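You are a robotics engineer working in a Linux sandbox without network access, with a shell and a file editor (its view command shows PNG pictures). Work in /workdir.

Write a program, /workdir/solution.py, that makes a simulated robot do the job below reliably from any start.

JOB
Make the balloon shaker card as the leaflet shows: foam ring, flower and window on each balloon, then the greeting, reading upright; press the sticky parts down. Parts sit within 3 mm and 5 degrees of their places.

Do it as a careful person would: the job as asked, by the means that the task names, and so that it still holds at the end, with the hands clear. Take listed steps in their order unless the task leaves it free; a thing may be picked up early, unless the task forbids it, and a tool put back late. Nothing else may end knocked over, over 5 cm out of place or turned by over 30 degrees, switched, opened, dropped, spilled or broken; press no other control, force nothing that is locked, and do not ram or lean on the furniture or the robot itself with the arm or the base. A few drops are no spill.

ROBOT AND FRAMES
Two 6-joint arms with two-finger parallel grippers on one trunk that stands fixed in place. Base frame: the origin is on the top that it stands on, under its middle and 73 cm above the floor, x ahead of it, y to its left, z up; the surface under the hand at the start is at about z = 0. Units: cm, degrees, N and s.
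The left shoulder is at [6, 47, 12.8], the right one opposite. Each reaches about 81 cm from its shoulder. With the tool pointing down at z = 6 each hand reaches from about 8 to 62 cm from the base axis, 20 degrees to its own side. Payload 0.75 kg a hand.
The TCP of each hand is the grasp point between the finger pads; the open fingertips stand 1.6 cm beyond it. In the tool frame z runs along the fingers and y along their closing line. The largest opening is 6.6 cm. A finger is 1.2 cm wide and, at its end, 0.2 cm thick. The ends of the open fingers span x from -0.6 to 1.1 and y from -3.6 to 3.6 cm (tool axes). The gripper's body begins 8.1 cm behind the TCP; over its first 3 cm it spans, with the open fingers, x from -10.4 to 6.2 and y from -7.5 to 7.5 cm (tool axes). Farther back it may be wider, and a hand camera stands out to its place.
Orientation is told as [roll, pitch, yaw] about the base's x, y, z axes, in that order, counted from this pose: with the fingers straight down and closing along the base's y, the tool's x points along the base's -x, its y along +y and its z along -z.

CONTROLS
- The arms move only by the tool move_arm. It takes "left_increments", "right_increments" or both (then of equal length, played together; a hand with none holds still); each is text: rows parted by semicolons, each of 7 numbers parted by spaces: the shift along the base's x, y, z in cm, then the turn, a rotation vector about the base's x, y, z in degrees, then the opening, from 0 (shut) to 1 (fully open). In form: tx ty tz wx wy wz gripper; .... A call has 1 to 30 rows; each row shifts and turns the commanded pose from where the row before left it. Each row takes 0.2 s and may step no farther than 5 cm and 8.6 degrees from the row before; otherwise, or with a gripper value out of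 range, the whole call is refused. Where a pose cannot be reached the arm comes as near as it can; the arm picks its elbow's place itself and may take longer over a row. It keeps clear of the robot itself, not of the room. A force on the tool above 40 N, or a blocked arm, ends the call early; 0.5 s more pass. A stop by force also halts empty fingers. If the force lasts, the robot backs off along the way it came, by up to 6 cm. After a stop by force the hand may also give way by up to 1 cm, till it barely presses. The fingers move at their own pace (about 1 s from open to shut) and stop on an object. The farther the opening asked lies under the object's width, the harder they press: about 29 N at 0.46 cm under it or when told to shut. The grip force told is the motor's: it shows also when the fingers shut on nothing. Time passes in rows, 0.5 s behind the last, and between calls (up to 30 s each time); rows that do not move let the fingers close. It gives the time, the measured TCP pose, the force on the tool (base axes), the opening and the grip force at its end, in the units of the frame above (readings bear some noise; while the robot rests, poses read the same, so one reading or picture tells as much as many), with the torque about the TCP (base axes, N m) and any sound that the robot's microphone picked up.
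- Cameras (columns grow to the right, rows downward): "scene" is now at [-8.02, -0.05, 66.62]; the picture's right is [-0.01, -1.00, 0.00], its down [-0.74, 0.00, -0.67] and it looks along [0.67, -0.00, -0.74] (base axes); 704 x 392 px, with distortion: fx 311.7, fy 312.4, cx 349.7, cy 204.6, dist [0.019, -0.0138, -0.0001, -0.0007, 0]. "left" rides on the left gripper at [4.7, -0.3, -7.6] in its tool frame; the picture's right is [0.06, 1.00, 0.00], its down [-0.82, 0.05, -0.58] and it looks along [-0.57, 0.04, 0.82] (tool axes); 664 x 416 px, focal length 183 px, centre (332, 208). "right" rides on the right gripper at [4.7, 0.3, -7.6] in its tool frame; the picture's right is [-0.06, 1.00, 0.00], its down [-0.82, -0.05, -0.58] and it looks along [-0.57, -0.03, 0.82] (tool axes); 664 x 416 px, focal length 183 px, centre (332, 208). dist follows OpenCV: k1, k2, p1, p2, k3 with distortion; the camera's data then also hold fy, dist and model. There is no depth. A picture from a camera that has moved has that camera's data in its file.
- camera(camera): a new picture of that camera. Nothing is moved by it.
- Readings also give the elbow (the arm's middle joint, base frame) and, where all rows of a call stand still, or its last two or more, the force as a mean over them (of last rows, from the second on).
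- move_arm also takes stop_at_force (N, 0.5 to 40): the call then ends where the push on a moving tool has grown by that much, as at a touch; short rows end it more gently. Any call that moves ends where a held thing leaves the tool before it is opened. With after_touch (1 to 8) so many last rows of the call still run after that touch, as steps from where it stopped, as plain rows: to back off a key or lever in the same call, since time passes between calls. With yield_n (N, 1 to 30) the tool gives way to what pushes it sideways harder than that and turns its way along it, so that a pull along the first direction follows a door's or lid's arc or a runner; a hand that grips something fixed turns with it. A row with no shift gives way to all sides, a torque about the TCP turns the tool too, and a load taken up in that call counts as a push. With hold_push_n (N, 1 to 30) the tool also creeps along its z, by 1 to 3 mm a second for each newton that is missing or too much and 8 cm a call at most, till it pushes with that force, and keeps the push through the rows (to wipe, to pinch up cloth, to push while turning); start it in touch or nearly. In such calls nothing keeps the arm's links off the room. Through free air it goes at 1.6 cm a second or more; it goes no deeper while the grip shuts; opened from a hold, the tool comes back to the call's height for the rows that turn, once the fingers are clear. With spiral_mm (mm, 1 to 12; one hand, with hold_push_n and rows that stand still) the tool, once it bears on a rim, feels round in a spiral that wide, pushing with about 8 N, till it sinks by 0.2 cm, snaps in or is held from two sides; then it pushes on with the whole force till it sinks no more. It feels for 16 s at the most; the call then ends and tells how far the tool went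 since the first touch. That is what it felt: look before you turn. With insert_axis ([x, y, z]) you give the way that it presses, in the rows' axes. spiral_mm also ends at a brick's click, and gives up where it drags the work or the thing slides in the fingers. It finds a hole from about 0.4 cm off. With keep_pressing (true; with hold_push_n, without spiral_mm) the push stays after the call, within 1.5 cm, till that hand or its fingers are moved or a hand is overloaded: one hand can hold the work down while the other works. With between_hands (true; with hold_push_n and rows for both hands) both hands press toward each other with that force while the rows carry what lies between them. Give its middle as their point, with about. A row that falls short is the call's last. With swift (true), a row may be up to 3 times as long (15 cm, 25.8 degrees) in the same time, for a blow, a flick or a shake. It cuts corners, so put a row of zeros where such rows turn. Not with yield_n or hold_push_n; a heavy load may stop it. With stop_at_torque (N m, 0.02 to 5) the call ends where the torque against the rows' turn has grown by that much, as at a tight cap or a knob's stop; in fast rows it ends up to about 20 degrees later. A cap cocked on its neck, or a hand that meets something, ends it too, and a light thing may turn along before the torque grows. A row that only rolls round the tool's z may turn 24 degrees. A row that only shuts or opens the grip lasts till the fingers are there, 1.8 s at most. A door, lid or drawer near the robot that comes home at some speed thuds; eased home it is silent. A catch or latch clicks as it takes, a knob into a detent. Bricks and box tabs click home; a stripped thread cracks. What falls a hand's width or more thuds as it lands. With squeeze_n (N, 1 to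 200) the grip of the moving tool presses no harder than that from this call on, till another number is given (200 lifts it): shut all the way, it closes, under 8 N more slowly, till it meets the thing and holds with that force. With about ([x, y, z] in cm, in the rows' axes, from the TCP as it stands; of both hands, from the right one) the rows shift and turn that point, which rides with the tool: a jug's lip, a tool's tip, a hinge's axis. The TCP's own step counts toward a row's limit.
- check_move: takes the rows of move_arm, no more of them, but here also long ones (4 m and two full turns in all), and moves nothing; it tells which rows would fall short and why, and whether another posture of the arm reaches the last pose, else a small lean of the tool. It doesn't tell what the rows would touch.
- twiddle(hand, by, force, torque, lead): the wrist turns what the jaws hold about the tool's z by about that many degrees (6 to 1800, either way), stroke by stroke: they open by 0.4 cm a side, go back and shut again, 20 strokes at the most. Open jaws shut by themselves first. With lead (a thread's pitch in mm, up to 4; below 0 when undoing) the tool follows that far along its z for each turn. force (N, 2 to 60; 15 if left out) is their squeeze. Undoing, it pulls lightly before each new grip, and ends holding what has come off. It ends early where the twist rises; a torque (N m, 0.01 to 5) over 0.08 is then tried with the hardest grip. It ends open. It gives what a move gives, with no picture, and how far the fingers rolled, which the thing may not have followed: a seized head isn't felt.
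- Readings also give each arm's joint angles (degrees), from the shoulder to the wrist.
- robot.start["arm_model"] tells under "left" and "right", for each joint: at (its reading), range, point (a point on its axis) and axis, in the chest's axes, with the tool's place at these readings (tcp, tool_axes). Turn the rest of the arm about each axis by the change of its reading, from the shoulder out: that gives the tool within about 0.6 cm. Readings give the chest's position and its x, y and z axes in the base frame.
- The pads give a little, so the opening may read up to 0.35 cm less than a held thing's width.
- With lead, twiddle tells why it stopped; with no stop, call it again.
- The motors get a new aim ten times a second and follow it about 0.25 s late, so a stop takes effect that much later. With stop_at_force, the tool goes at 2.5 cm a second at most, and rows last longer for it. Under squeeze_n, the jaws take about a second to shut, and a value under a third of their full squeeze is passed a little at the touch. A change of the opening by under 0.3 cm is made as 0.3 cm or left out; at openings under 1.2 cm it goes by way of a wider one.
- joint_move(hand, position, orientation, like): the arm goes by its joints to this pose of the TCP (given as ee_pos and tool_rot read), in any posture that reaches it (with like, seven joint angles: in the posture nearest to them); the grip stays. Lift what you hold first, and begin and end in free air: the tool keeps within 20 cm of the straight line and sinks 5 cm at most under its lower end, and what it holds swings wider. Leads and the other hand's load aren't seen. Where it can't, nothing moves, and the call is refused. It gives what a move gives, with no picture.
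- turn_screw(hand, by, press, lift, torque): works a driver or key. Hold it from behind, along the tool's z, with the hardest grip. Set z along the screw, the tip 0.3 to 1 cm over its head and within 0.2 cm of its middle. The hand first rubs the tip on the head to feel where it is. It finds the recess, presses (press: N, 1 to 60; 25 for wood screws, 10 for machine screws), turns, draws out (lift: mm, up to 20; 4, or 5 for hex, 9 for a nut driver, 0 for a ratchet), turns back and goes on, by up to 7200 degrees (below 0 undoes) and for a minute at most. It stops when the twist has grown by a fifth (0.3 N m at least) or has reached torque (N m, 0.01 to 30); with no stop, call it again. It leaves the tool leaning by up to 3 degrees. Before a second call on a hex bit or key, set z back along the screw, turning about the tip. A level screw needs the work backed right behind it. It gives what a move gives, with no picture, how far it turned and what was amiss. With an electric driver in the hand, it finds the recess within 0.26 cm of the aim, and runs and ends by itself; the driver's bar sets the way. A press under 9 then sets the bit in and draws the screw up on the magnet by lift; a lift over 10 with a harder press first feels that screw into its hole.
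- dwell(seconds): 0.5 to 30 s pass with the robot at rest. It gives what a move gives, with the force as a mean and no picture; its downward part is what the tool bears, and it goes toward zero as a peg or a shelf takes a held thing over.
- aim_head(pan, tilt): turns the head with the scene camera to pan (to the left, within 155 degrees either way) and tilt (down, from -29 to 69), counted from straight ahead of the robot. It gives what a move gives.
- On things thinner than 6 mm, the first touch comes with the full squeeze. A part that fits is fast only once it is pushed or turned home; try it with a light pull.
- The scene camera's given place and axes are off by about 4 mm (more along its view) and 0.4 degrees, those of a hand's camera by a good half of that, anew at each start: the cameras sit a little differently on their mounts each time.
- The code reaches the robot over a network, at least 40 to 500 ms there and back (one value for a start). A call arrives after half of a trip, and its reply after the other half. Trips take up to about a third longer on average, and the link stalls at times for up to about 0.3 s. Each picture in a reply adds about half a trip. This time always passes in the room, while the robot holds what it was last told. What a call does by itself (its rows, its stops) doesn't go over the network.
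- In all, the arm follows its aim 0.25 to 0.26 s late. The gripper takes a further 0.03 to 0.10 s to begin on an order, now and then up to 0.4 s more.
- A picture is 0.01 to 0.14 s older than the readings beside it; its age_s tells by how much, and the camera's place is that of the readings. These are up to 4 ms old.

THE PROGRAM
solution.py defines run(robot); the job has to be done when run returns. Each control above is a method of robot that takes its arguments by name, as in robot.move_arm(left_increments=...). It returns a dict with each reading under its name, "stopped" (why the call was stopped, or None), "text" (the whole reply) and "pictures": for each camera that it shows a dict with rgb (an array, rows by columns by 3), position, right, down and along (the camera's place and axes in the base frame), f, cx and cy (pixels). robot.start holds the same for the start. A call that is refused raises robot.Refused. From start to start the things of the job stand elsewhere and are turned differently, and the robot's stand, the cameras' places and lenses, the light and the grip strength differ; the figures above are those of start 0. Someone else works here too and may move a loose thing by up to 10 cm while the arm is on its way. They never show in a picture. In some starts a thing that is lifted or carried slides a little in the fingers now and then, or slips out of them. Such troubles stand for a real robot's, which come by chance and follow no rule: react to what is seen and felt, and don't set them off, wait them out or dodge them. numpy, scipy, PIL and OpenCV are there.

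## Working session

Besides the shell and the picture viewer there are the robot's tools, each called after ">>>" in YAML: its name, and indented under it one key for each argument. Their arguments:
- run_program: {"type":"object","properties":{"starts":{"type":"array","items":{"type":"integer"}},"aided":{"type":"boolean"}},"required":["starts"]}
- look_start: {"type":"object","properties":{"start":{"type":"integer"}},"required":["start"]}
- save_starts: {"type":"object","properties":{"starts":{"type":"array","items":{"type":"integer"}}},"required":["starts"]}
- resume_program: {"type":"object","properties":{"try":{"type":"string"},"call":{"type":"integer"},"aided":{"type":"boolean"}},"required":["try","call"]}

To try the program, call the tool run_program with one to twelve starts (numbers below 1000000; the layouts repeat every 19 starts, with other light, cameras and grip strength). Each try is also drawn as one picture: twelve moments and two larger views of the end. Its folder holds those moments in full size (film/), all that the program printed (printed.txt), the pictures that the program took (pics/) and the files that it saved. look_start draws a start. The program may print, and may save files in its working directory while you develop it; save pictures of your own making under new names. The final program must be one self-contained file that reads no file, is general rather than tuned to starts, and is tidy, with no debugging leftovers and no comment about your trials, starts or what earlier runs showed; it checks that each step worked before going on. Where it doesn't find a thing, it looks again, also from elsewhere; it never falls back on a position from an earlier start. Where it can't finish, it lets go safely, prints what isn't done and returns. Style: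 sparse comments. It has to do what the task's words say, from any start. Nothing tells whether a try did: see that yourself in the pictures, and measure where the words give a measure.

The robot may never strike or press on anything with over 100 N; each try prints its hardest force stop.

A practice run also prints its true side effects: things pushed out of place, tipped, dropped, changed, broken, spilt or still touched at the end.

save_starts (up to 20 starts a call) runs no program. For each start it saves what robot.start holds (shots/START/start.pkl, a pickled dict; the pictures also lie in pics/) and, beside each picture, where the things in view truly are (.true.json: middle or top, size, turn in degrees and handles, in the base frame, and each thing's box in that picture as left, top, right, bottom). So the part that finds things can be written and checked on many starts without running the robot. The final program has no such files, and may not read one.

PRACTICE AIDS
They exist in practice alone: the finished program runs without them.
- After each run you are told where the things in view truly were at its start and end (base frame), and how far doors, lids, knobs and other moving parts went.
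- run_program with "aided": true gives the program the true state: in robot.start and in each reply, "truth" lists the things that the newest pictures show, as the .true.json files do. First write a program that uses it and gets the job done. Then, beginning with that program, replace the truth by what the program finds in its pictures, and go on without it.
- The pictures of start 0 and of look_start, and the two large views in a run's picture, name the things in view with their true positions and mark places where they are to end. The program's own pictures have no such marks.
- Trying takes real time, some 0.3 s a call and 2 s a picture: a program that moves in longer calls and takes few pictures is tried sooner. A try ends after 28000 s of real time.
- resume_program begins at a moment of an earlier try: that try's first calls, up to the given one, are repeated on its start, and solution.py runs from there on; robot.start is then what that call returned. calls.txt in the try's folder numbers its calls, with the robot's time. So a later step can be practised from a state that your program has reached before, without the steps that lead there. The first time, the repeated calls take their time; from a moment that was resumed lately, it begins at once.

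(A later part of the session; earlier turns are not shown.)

View /tmp/a.png

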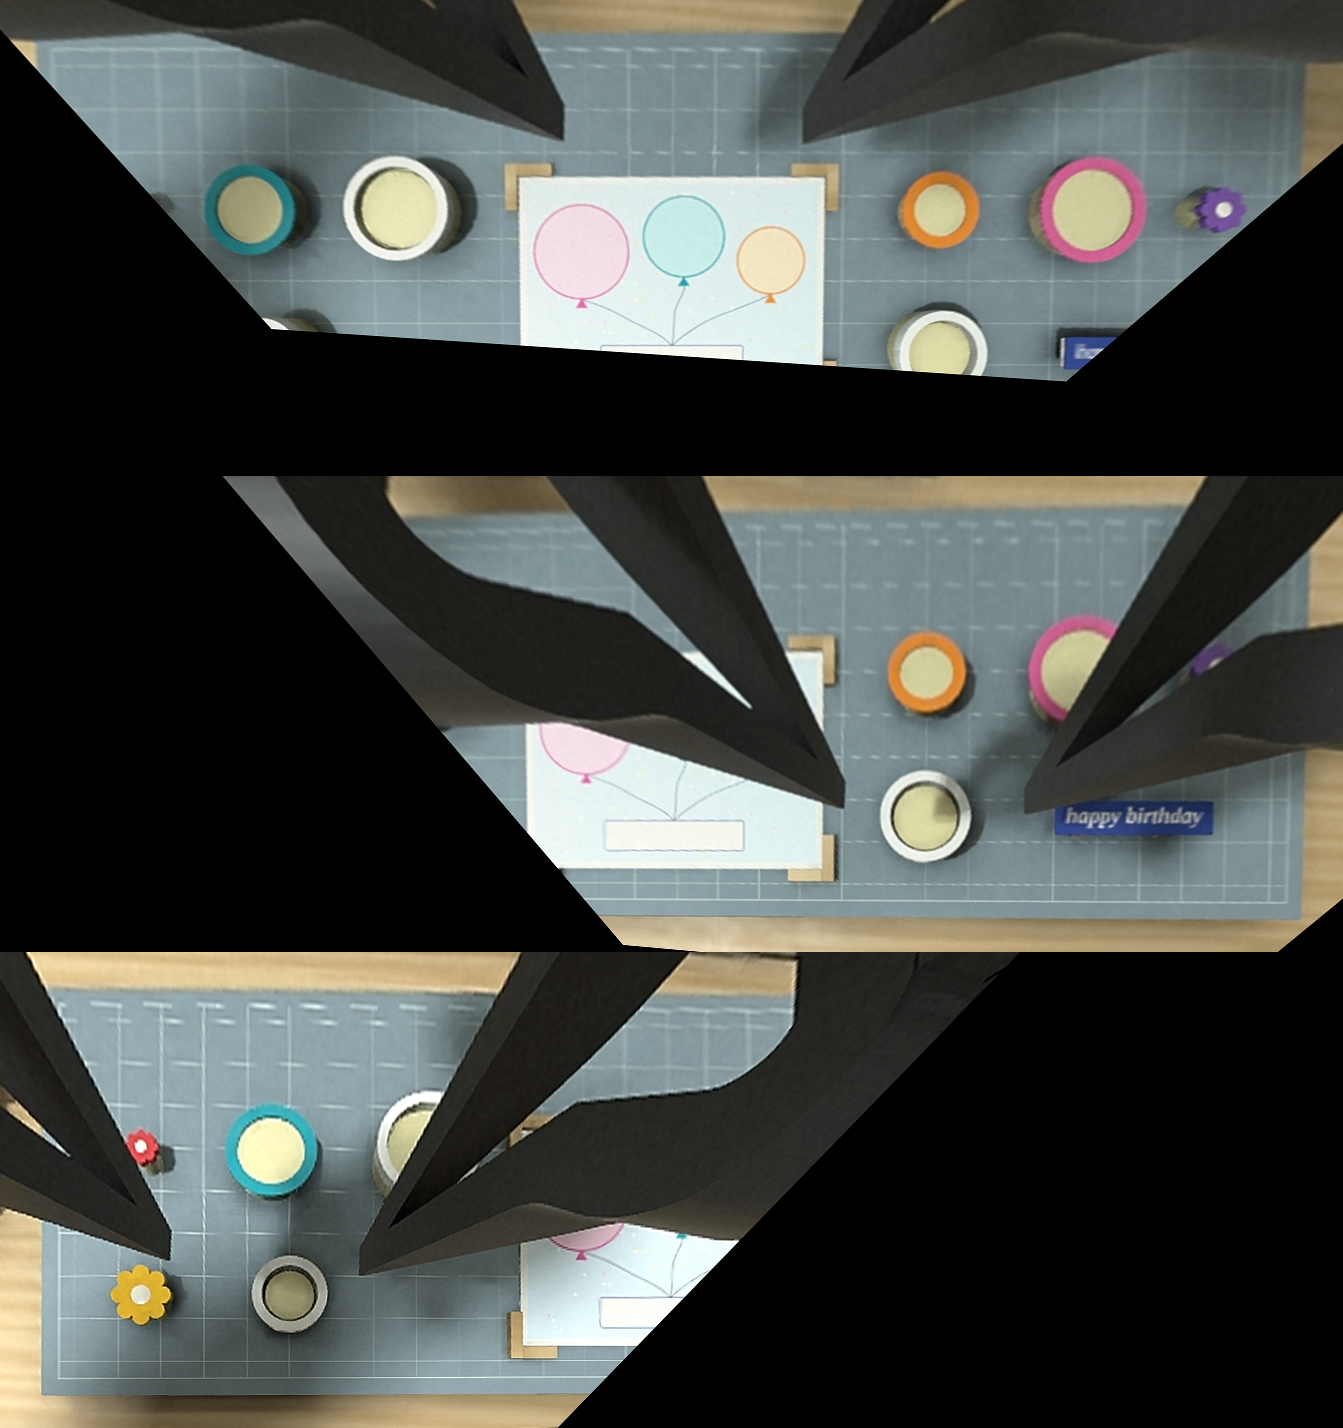

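```bash
cd /workdir; cat > solution.py <<'EOF'
import numpy as np, pickle
from scipy.spatial.transform import Rotation as Rot
R0=np.diag([-1.,1,-1])
def rmat(rpy): return Rot.from_euler('xyz',rpy,degrees=True).as_matrix()@R0
def run(robot):
    s=robot.start
    by=[t for t in s['truth'] if t['name']=='shaker card board'][0]['centre'][1]
    cmd={h:[np.array(s[h+'_ee_pos'],float),rmat(s[h+'_tool_rot'])] for h in('left','right')}
    log=[]
    def go(h,p,rpy,g=1,step=3.0,hold=2,tag='',pic=True,**kw):
        p=np.array(p,float);R=rmat(rpy)
        d=p-cmd[h][0]; w=Rot.from_matrix(R@cmd[h][1].T).as_rotvec(degrees=True)
        n=int(max(1,np.ceil(np.linalg.norm(d)/step),np.ceil(np.linalg.norm(w)/7)))
        rows=[list(d/n)+list(w/n)+[g]]*n+[[0]*6+[g]]*hold
        r=robot.move_arm(**{h+'_increments':';'.join(' '.join('%.4f'%v for v in x) for x in rows)},**kw)
        cmd[h]=[p,R]
        r.pop('truth',None)
        if pic: log.append(dict(tag=tag,h=h,p=p,rpy=rpy,r=r,g=g,pic=robot.camera(camera=h)['pictures'][h]))
        return r
    go('left',[30,40,26],[0,0,-45],pic=False);go('right',[30,-40,26],[0,0,45],pic=False)
    robot.aim_head(pan=0,tilt=58)
    scene=robot.camera(camera='scene')['pictures']['scene']
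    for h,sg in (('left',1),('right',-1)):
        for g in (1,0.75,0.5,0.25,0):
            go(h,[38,sg*30,35],[0,-55,0],g=g,hold=5,tag='sil')
        go(h,[30,sg*30,26],[0,0,0],pic=False)
        Y=-90*sg
        go(h,[30,by+sg*12,16],[0,0,Y],tag='v')
        for p,g,yaw in (([33.5,15,9],1,Y),([33.5,30.5,8],.5,Y),([25.5,30.5,7],.6,Y),([25.5,22.5,7],.8,Y),([25.5,15,7],.8,0),([31,5.3,8],.85,0),([31,5.3,6],.85,Y),([32,0,6],.4,Y),([31,-5.3,6],.6,Y),([25,0,6],.28,Y),([31,0,9],0,Y*0.5)):
            go(h,[p[0],by+sg*p[1],p[2]+0.6],[0,0,yaw],g=g,tag='v',hold=4)
        go(h,[30,sg*40,26],[0,0,-45*sg],pic=False)
    pickle.dump((s['arm_model'],log,scene,by),open('log.pkl','wb'))
EOF
```

```text
(no output)
```

>>> run_program:
  starts: [1,4,17]
  aided: true

```text
start 1: the program ran to its end; ended at 107 s after 76 calls; force stops 0; side effects: none; picture: runs/006_start1/film.png
truly, at the start (base frame, cm): large sticky foam ring middle [33.5, 15.5, 2.9], turned -90.0 degrees; gold flower charm middle [25.5, 31.0, 2.8], turned -90.0 degrees; pink balloon window middle [33.5, -23.0, 2.7], turned -90.0 degrees; medium sticky foam ring middle [25.5, -14.5, 2.9], turned -90.0 degrees; purple flower charm middle [33.5, -30.0, 2.8], turned -90.0 degrees; teal balloon window middle [33.5, 24.0, 2.7], turned -90.0 degrees; small sticky foam ring middle [25.5, 23.0, 2.9], turned -90.0 degrees; red flower charm middle [33.5, 31.0, 2.8], turned -90.0 degrees; orange balloon window middle [33.5, -14.5, 2.7], turned -90.0 degrees; blue greeting strip middle [25.5, -25.7, 2.8], turned -90.0 degrees; printed balloon card middle [29.2, 0.5, 1.8], turned -90.0 degrees; shaker card board middle [32.0, 0.5, 1.4], turned -90.0 degrees; shaker card leaflet middle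 [58.3, -4.8, 13.3], turned -83.0 degrees
truly, at the end (base frame, cm): large sticky foam ring middle [33.5, 15.5, 2.9], turned -90.0 degrees; gold flower charm middle [25.5, 31.0, 2.8], turned -90.0 degrees; pink balloon window middle [33.5, -23.0, 2.7], turned -90.0 degrees; medium sticky foam ring middle [25.5, -14.5, 2.9], turned -90.0 degrees; purple flower charm middle [33.5, -30.0, 2.8], turned -90.0 degrees; teal balloon window middle [33.5, 24.0, 2.7], turned -90.0 degrees; small sticky foam ring middle [25.5, 23.0, 2.9], turned -90.0 degrees; red flower charm middle [33.5, 31.0, 2.8], turned -90.0 degrees; orange balloon window middle [33.5, -14.5, 2.7], turned -90.0 degrees; blue greeting strip middle [25.5, -25.7, 2.8], turned -90.0 degrees; yellow t-shirt middle [33.5, 51.6, 2.8], its own corners (two of the hem, then the upper outer ends) [[39.8, 49.8, 0.2], [36.9, 58.5, 0.2], [33.9, 61.2, 0.1], [37.9, 43.4, 0.1]], the middle of its top edge [23.5, 53.7, 0.2], 21% lying open

start 4: the program ran to its end; ended at 119 s after 76 calls; force stops 0; side effects: none; picture: runs/006_start4/film.png
truly, at the start (base frame, cm): large sticky foam ring middle [33.5, 10.5, 2.9], turned -90.0 degrees; gold flower charm middle [25.5, 26.0, 2.8], turned -90.0 degrees; pink balloon window middle [33.5, -28.0, 2.7], turned -90.0 degrees; medium sticky foam ring middle [25.5, -19.5, 2.9], turned -90.0 degrees; purple flower charm middle [33.5, -35.0, 2.8], turned -90.0 degrees; teal balloon window middle [33.5, 19.0, 2.7], turned -90.0 degrees; small sticky foam ring middle [25.5, 18.0, 2.9], turned -90.0 degrees; red flower charm middle [33.5, 26.0, 2.8], turned -90.0 degrees; orange balloon window middle [33.5, -19.5, 2.7], turned -90.0 degrees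; blue greeting strip middle [25.5, -30.7, 2.8], turned -90.0 degrees; printed balloon card middle [29.2, -4.5, 1.8], turned -90.0 degrees; shaker card board middle [32.0, -4.5, 1.4], turned -90.0 degrees; shaker card leaflet middle [57.6, -2.0, 13.3], turned -94.0 degrees
truly, at the end (base frame, cm): large sticky foam ring middle [33.5, 10.5, 2.9], turned -90.0 degrees; gold flower charm middle [25.5, 26.0, 2.8], turned -90.0 degrees; pink balloon window middle [33.5, -28.0, 2.7], turned -90.0 degrees; medium sticky foam ring middle [25.5, -19.5, 2.9], turned -90.0 degrees; purple flower charm middle [33.5, -35.0, 2.8], turned -90.0 degrees; teal balloon window middle [33.5, 19.0, 2.7], turned -90.0 degrees; small sticky foam ring middle [25.5, 18.0, 2.9], turned -90.0 degrees; red flower charm middle [33.5, 26.0, 2.8], turned -90.0 degrees; orange balloon window middle [33.5, -19.5, 2.7], turned -90.0 degrees; blue greeting strip middle [25.5, -30.7, 2.8], turned -90.0 degrees; yellow t-shirt middle [33.5, 46.6, 2.8], its own corners (two of the hem, then the upper outer ends) [[39.8, 44.8, 0.2], [36.9, 53.5, 0.2], [33.9, 56.2, 0.1], [37.9, 38.4, 0.1]], the middle of its top edge [23.5, 48.7, 0.2], 21% lying open; printed balloon card middle [29.2, -4.5, 1.8], turned -90.0 degrees; shaker card board middle [32.0, -4.5, 1.4], turned -90.0 degrees

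start 17: the program ran to its end; ended at 106 s after 76 calls; force stops 0; side effects: none; picture: runs/006_start17/film.png
truly, at the start (base frame, cm): large sticky foam ring middle [33.5, 5.5, 2.9], turned -90.0 degrees; gold flower charm middle [25.5, 21.0, 2.8], turned -90.0 degrees; pink balloon window middle [33.5, -33.0, 2.7], turned -90.0 degrees; medium sticky foam ring middle [25.5, -24.5, 2.9], turned -90.0 degrees; purple flower charm middle [33.5, -40.0, 2.8], turned -90.0 degrees; teal balloon window middle [33.5, 14.0, 2.7], turned -90.0 degrees; small sticky foam ring middle [25.5, 13.0, 2.9], turned -90.0 degrees; red flower charm middle [33.5, 21.0, 2.8], turned -90.0 degrees; orange balloon window middle [33.5, -24.5, 2.7], turned -90.0 degrees; blue greeting strip middle [25.5, -35.7, 2.8], turned -90.0 degrees; printed balloon card middle [29.2, -9.5, 1.8], turned -90.0 degrees; shaker card board middle [32.0, -9.5, 1.4], turned -90.0 degrees; shaker card leaflet middle [57.0, -2.1, 13.3], turned -91.0 degrees
truly, at the end (base frame, cm): large sticky foam ring middle [33.5, 5.5, 2.9], turned -90.0 degrees; gold flower charm middle [25.5, 21.0, 2.8], turned -90.0 degrees; pink balloon window middle [33.5, -33.0, 2.7], turned -90.0 degrees; medium sticky foam ring middle [25.5, -24.5, 2.9], turned -90.0 degrees; purple flower charm middle [33.5, -40.0, 2.8], turned -90.0 degrees; teal balloon window middle [33.5, 14.0, 2.7], turned -90.0 degrees; small sticky foam ring middle [25.5, 13.0, 2.9], turned -90.0 degrees; red flower charm middle [33.5, 21.0, 2.8], turned -90.0 degrees; orange balloon window middle [33.5, -24.5, 2.7], turned -90.0 degrees; blue greeting strip middle [25.5, -35.7, 2.8], turned -90.0 degrees; yellow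 t-shirt middle [33.5, 41.6, 2.8], its own corners (two of the hem, then the upper outer ends) [[39.8, 39.8, 0.2], [36.9, 48.5, 0.2], [33.9, 51.2, 0.1], [37.9, 33.4, 0.1]], the middle of its top edge [23.5, 43.7, 0.2], 21% lying open; printed balloon card middle [29.2, -9.5, 1.8], turned -90.0 degrees; shaker card board middle [32.0, -9.5, 1.4], turned -90.0 degrees
```

```bash
cd /workdir/dev; cat > an2.py <<'EOF'
import pickle,cv2
from kin import *
np.set_printoptions(precision=3,suppress=True,linewidth=200)
for s in range(0,19,3):
    d=pickle.load(open(f'../shots/{s}/start.pkl','rb'))
    for h in('left','right'):
        p=d['pictures'][h];R=rmat(d[h+'_tool_rot'])
        print(s,h,R.T@(p['position']-d[h+'_ee_pos']),R.T@p['right'],R.T@p['along'],p['f'])
m,log,scene,by=pickle.load(open('../runs/006_start4/log.pkl','rb'))
ims=[l['pic']['rgb'][...,::-1] for l in log]
print([l['r'][l['h']+'_gripper_width'] for l in log])
sel=[0,2,4,6,12,13,14+17,16+17]
cv2.imwrite('/tmp/a.png',np.vstack([np.hstack([ims[sel[i]],ims[sel[i+1]]]) for i in range(0,8,2)]))
EOF
python3 an2.py
```

```text
0 left [ 4.647 -0.37  -7.426] [ 0.06   0.998 -0.001] [-0.574  0.035  0.818] 183.2
0 right [ 4.792  0.41  -7.511] [-0.06   0.998 -0.001] [-0.573 -0.034  0.819] 183.2
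3 left [ 4.702 -0.347 -7.438] [0.061 0.998 0.001] [-0.574  0.034  0.818] 183.2
3 right [ 4.691  0.397 -7.51 ] [-0.059  0.998  0.   ] [-0.574 -0.034  0.818] 183.2
6 left [ 4.725 -0.332 -7.463] [0.061 0.998 0.001] [-0.574  0.034  0.818] 183.2
6 right [ 4.639  0.358 -7.515] [-0.057  0.998  0.002] [-0.575 -0.035  0.818] 183.2
9 left [ 4.699 -0.242 -7.448] [ 0.062  0.998 -0.001] [-0.574  0.036  0.818] 183.2
9 right [ 4.685  0.114 -7.51 ] [-0.059  0.998  0.   ] [-0.575 -0.034  0.818] 183.2
12 left [ 4.655 -0.239 -7.463] [0.06  0.998 0.001] [-0.574  0.034  0.818] 183.2
12 right [ 4.815  0.239 -7.51 ] [-0.059  0.998  0.001] [-0.574 -0.035  0.818] 183.2
15 left [ 4.732 -0.242 -7.47 ] [ 0.06   0.998 -0.   ] [-0.573  0.034  0.819] 183.2
15 right [ 4.618  0.219 -7.513] [-0.058  0.998  0.001] [-0.574 -0.034  0.819] 183.2
18 left [ 4.654 -0.281 -7.48 ] [ 0.061  0.998 -0.001] [-0.575  0.035  0.818] 183.2
18 right [ 4.826  0.247 -7.509] [-0.059  0.998  0.001] [-0.575 -0.035  0.818] 183.2
[6.59, 5.0, 3.3, 1.7, 0.0, 6.55, 6.55, 3.25, 3.97, 5.25, 5.25, 5.56, 5.56, 2.67, 3.97, 1.87, 0.0, 6.59, 5.0, 3.3, 1.6, 0.0, 6.59, 6.59, 3.3, 3.99, 5.29, 5.29, 5.61, 5.61, 2.6, 3.99, 1.81, 0.0]
```

View /tmp/a.png

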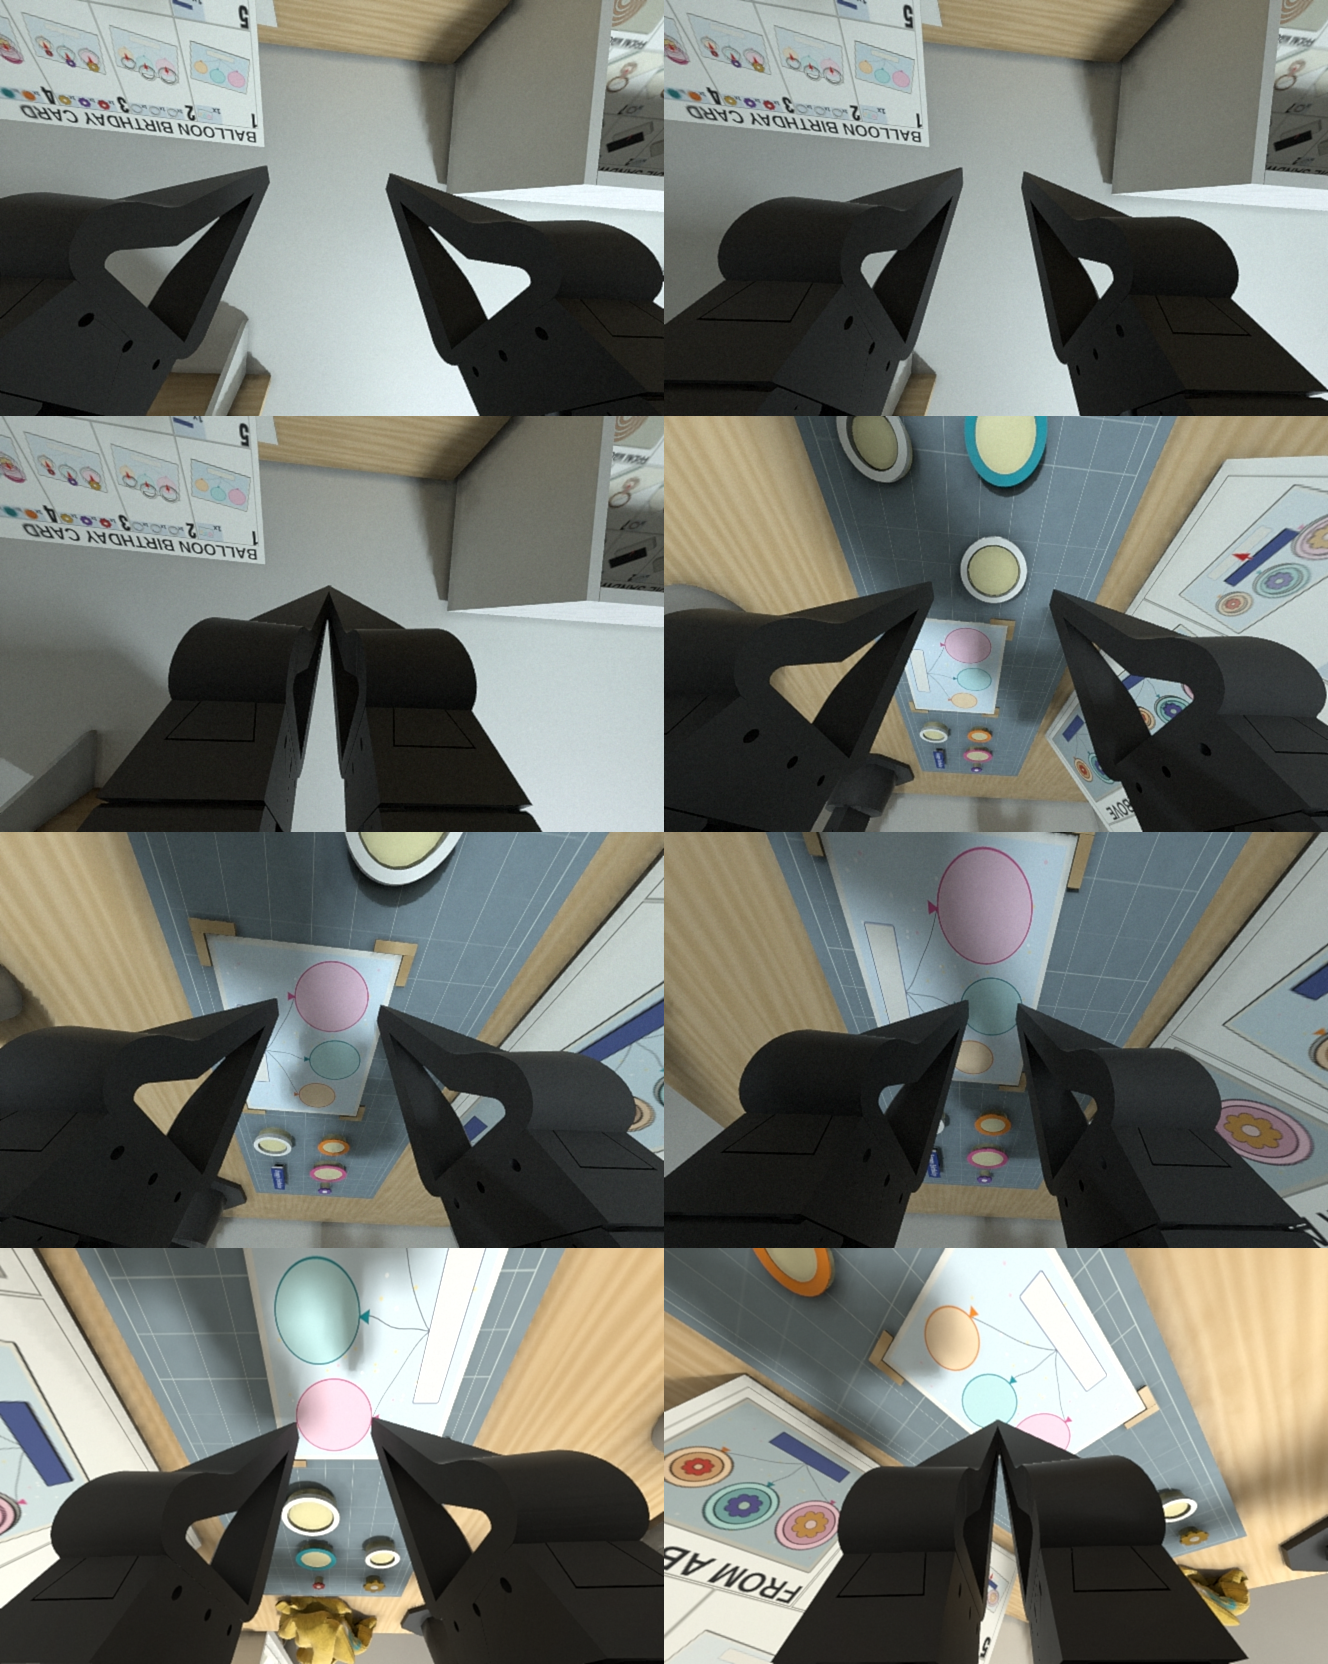

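```bash
cd /workdir/dev; cat > an3.py <<'EOF'
import pickle,cv2,numpy as np
m,log,scene,by=pickle.load(open('../runs/006_start1/log.pkl','rb'))
def z(i): 
    im=log[i]['pic']['rgb'][150:235,235:425,::-1].astype('f4')
    im=255*(im/255)**0.55
    return cv2.resize(im,None,fx=7,fy=7,interpolation=cv2.INTER_CUBIC)
cv2.imwrite('/tmp/a.png',np.vstack([z(0),z(17+3)]))
EOF
python3 an3.py
```

```text
[ WARN:0@0.048] global loadsave.cpp:1063 imwrite_ Unsupported depth image for selected encoder is fallbacked to CV_8U.
```

View /tmp/a.png

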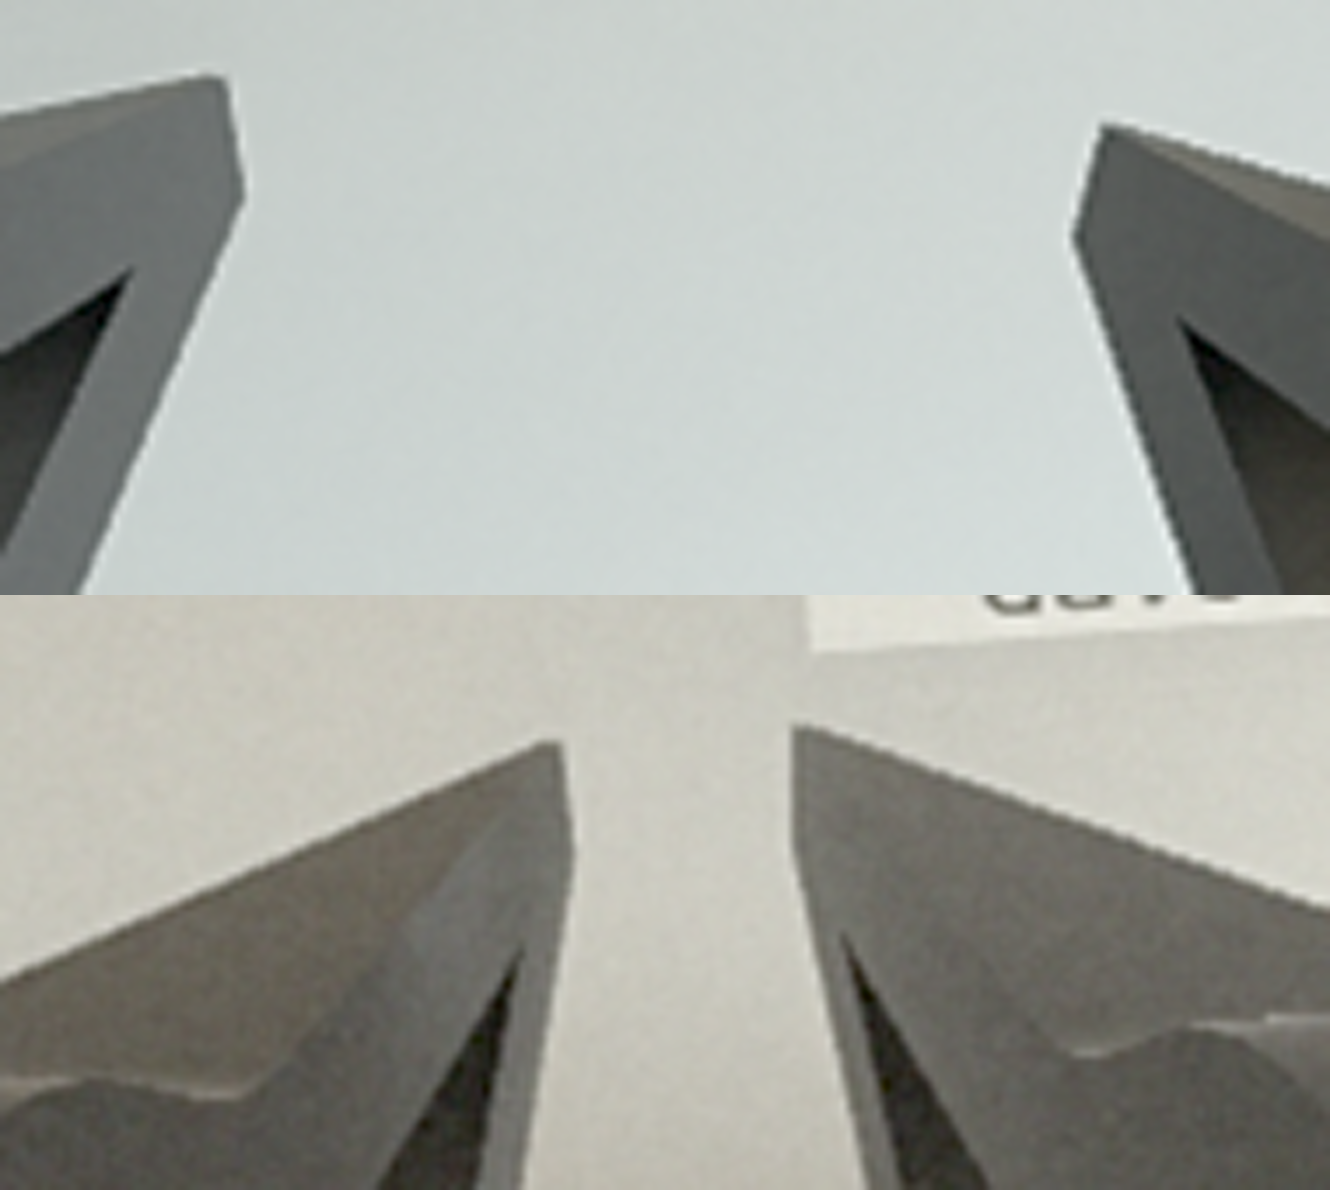

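```bash
cd /workdir/dev; cat > fing.py <<'EOF'
import pickle,cv2,numpy as np
from scipy.optimize import least_squares
from scipy.ndimage import gaussian_filter1d
from kin import *
np.set_printoptions(precision=3,suppress=True,linewidth=200)
def mount(h):
    s=1 if h=='left' else -1
    r=np.array([0.06*s,0.998,0]);a=np.array([-0.574,0.0345*s,0.818]);r/=np.linalg.norm(r);a-=r*(a@r);a/=np.linalg.norm(a)
    return np.array([r,np.cross(a,r),a]).T,np.array([4.7,-0.3*s,-7.5])
cams=[]
for st in (1,4,17):
    m,log,scene,by=pickle.load(open(f'../runs/006_start{st}/log.pkl','rb'))
    for h in('left','right'):
        L=[l for l in log if l['h']==h]
        d=np.array([rmat(l['r'][h+'_tool_rot']).T@(l['pic']['position']-l['r'][h+'_ee_pos']) for l in L])
        Rm=Rot.from_matrix([rmat(l['r'][h+'_tool_rot']).T@np.array([l['pic'][k] for k in('right','down','along')]).T for l in L]).mean()
        print(st,h,d.mean(0),d.std(0),(Rm*Rot.from_matrix(mount(h)[0]).inv()).as_rotvec(degrees=True))
        cams.append((h,[(l['pic']['rgb'].astype('f4').mean(2),l['r'][h+'_gripper_width']) for l in L if l['tag']=='sil' and l['g']>0.1]))
def segs(g,w,s):
    a,b,zt,cx,cy,ay,dx,dy=g
    P=np.array([[[a,0,zt],[b,0,zt]],[[b,0,zt],[cx,cy,-1]],[[a,ay,zt],[dx,dy,-1]]])
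    u=np.array([np.linspace(.15,.85,12),np.linspace(.08,.9,12),np.linspace(.06,.8,12)])
    Q=P[:,:1]+u[...,None]*(P[:,1:]-P[:,:1]);T=np.repeat(P[:,1:]-P[:,:1],12,1)
    Q=Q.reshape(-1,3);T=T.reshape(-1,3).copy();Q[:,1]=s*(Q[:,1]+w/2);T[:,1]*=s
    T[24:]*=-1
    return Q,T*s
def proj(P,h,m):
    R,t=mount(h);c=(P-t-m[:3])@Rot.from_rotvec(np.radians(m[3:])).as_matrix()@R
    return c[:,:2]/c[:,2:]*183.2+[331.5,207.5]
g=np.array([.6,-.5,1.6,-1.3,.08,.1,2.2,1.3]);M=np.zeros((6,6))
for reach in (10,6,3,2,2):
    obs=[]
    for k,(h,ims) in enumerate(cams):
        for im,w in ims:
            for s in(1,-1):
                Q,T=segs(g,w,s);uv=proj(Q,h,M[k]);t=proj(Q+.01*T,h,M[k])-uv;t/=np.linalg.norm(t,axis=1)[:,None];n=t[:,::-1]*[1,-1]
                o=np.arange(-reach-3,reach+3.01,.25);p=(uv[:,None]+o[:,None]*n[:,None]).astype('f4')
                pr=cv2.remap(im,p[...,0],p[...,1],cv2.INTER_CUBIC);r=-gaussian_filter1d(pr,3,order=1,axis=1)
                r[:,:12]=r[:,-12:]=0;i=r.argmax(1).clip(1,len(o)-2);j=np.arange(len(i));A,B,C=r[j,i-1],r[j,i],r[j,i+1]
                off=o[i]+.125*(A-C)/(A-2*B+C-1e-6)
                obs.append((k,h,w,s,uv+off.clip(-reach,reach)[:,None]*n,n))
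    def f(x):
        g=x[:8];M=x[8:].reshape(6,6)
        return np.concatenate([((proj(segs(g,w,s)[0],h,M[k])-uv)*n).sum(1) for k,h,w,s,uv,n in obs]+[(M/[.24,.24,.24,.24,.24,.24]).ravel()*.3])
    r=least_squares(f,np.r_[g,M.ravel()],loss='cauchy',f_scale=reach/8);g=r.x[:8];M=r.x[8:].reshape(6,6)
    print(g,np.median(abs(r.fun)))
print(M)
print(np.median(r.fun[:-36].reshape(6,4,2,3,12),axis=(0,4)))
EOF
python3 fing.py
```

```text
1 left [ 4.702 -0.247 -7.451] [0.044 0.038 0.012] [ 0.018 -0.006 -0.066]
1 right [ 4.759  0.353 -7.552] [0.061 0.062 0.069] [-0.031  0.035 -0.088]
4 left [ 4.734 -0.315 -7.485] [0.069 0.028 0.056] [-0.058 -0.072 -0.005]
4 right [ 4.638  0.242 -7.49 ] [0.042 0.086 0.036] [ 0.046 -0.03  -0.022]
17 left [ 4.733 -0.307 -7.505] [0.038 0.026 0.033] [ 0.031 -0.023  0.01 ]
17 right [ 4.669  0.23  -7.505] [0.036 0.062 0.026] [ 0.015  0.051 -0.027]
[ 1.089  0.06   2.068 -1.215  0.296  0.286  1.665  1.295] 0.3191530119138517
[ 0.781 -0.209  1.664 -1.154  0.272  0.165  1.314  1.355] 0.07693613979702167
[ 0.8   -0.183  1.703 -1.147  0.27   0.166  1.345  1.367] 0.07219558566978336
[ 0.812 -0.169  1.698 -1.131  0.269  0.168  1.36   1.361] 0.07529003767963913
[ 0.812 -0.169  1.692 -1.129  0.268  0.168  1.358  1.359] 0.07476218531578216
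[[-0.166  0.082 -0.016 -0.415 -0.309  0.058]
 [-0.064 -0.002  0.313  0.238  0.03   0.095]
 [ 0.157  0.182 -0.02   0.001 -0.365 -0.314]
 [ 0.13  -0.108  0.19   0.149 -0.057  0.288]
 [-0.156 -0.148 -0.086 -0.014  0.058 -0.16 ]
 [ 0.541 -0.219 -0.363  0.084  0.191  0.32 ]]
[[[-0.041 -0.023  0.024]
  [-0.016 -0.005  0.027]]

 [[ 0.038  0.03   0.016]
  [ 0.025  0.033 -0.008]]

 [[ 0.019  0.004  0.001]
  [-0.008  0.044 -0.017]]

 [[-0.003 -0.003 -0.027]
  [-0.007 -0.068 -0.03 ]]]
```

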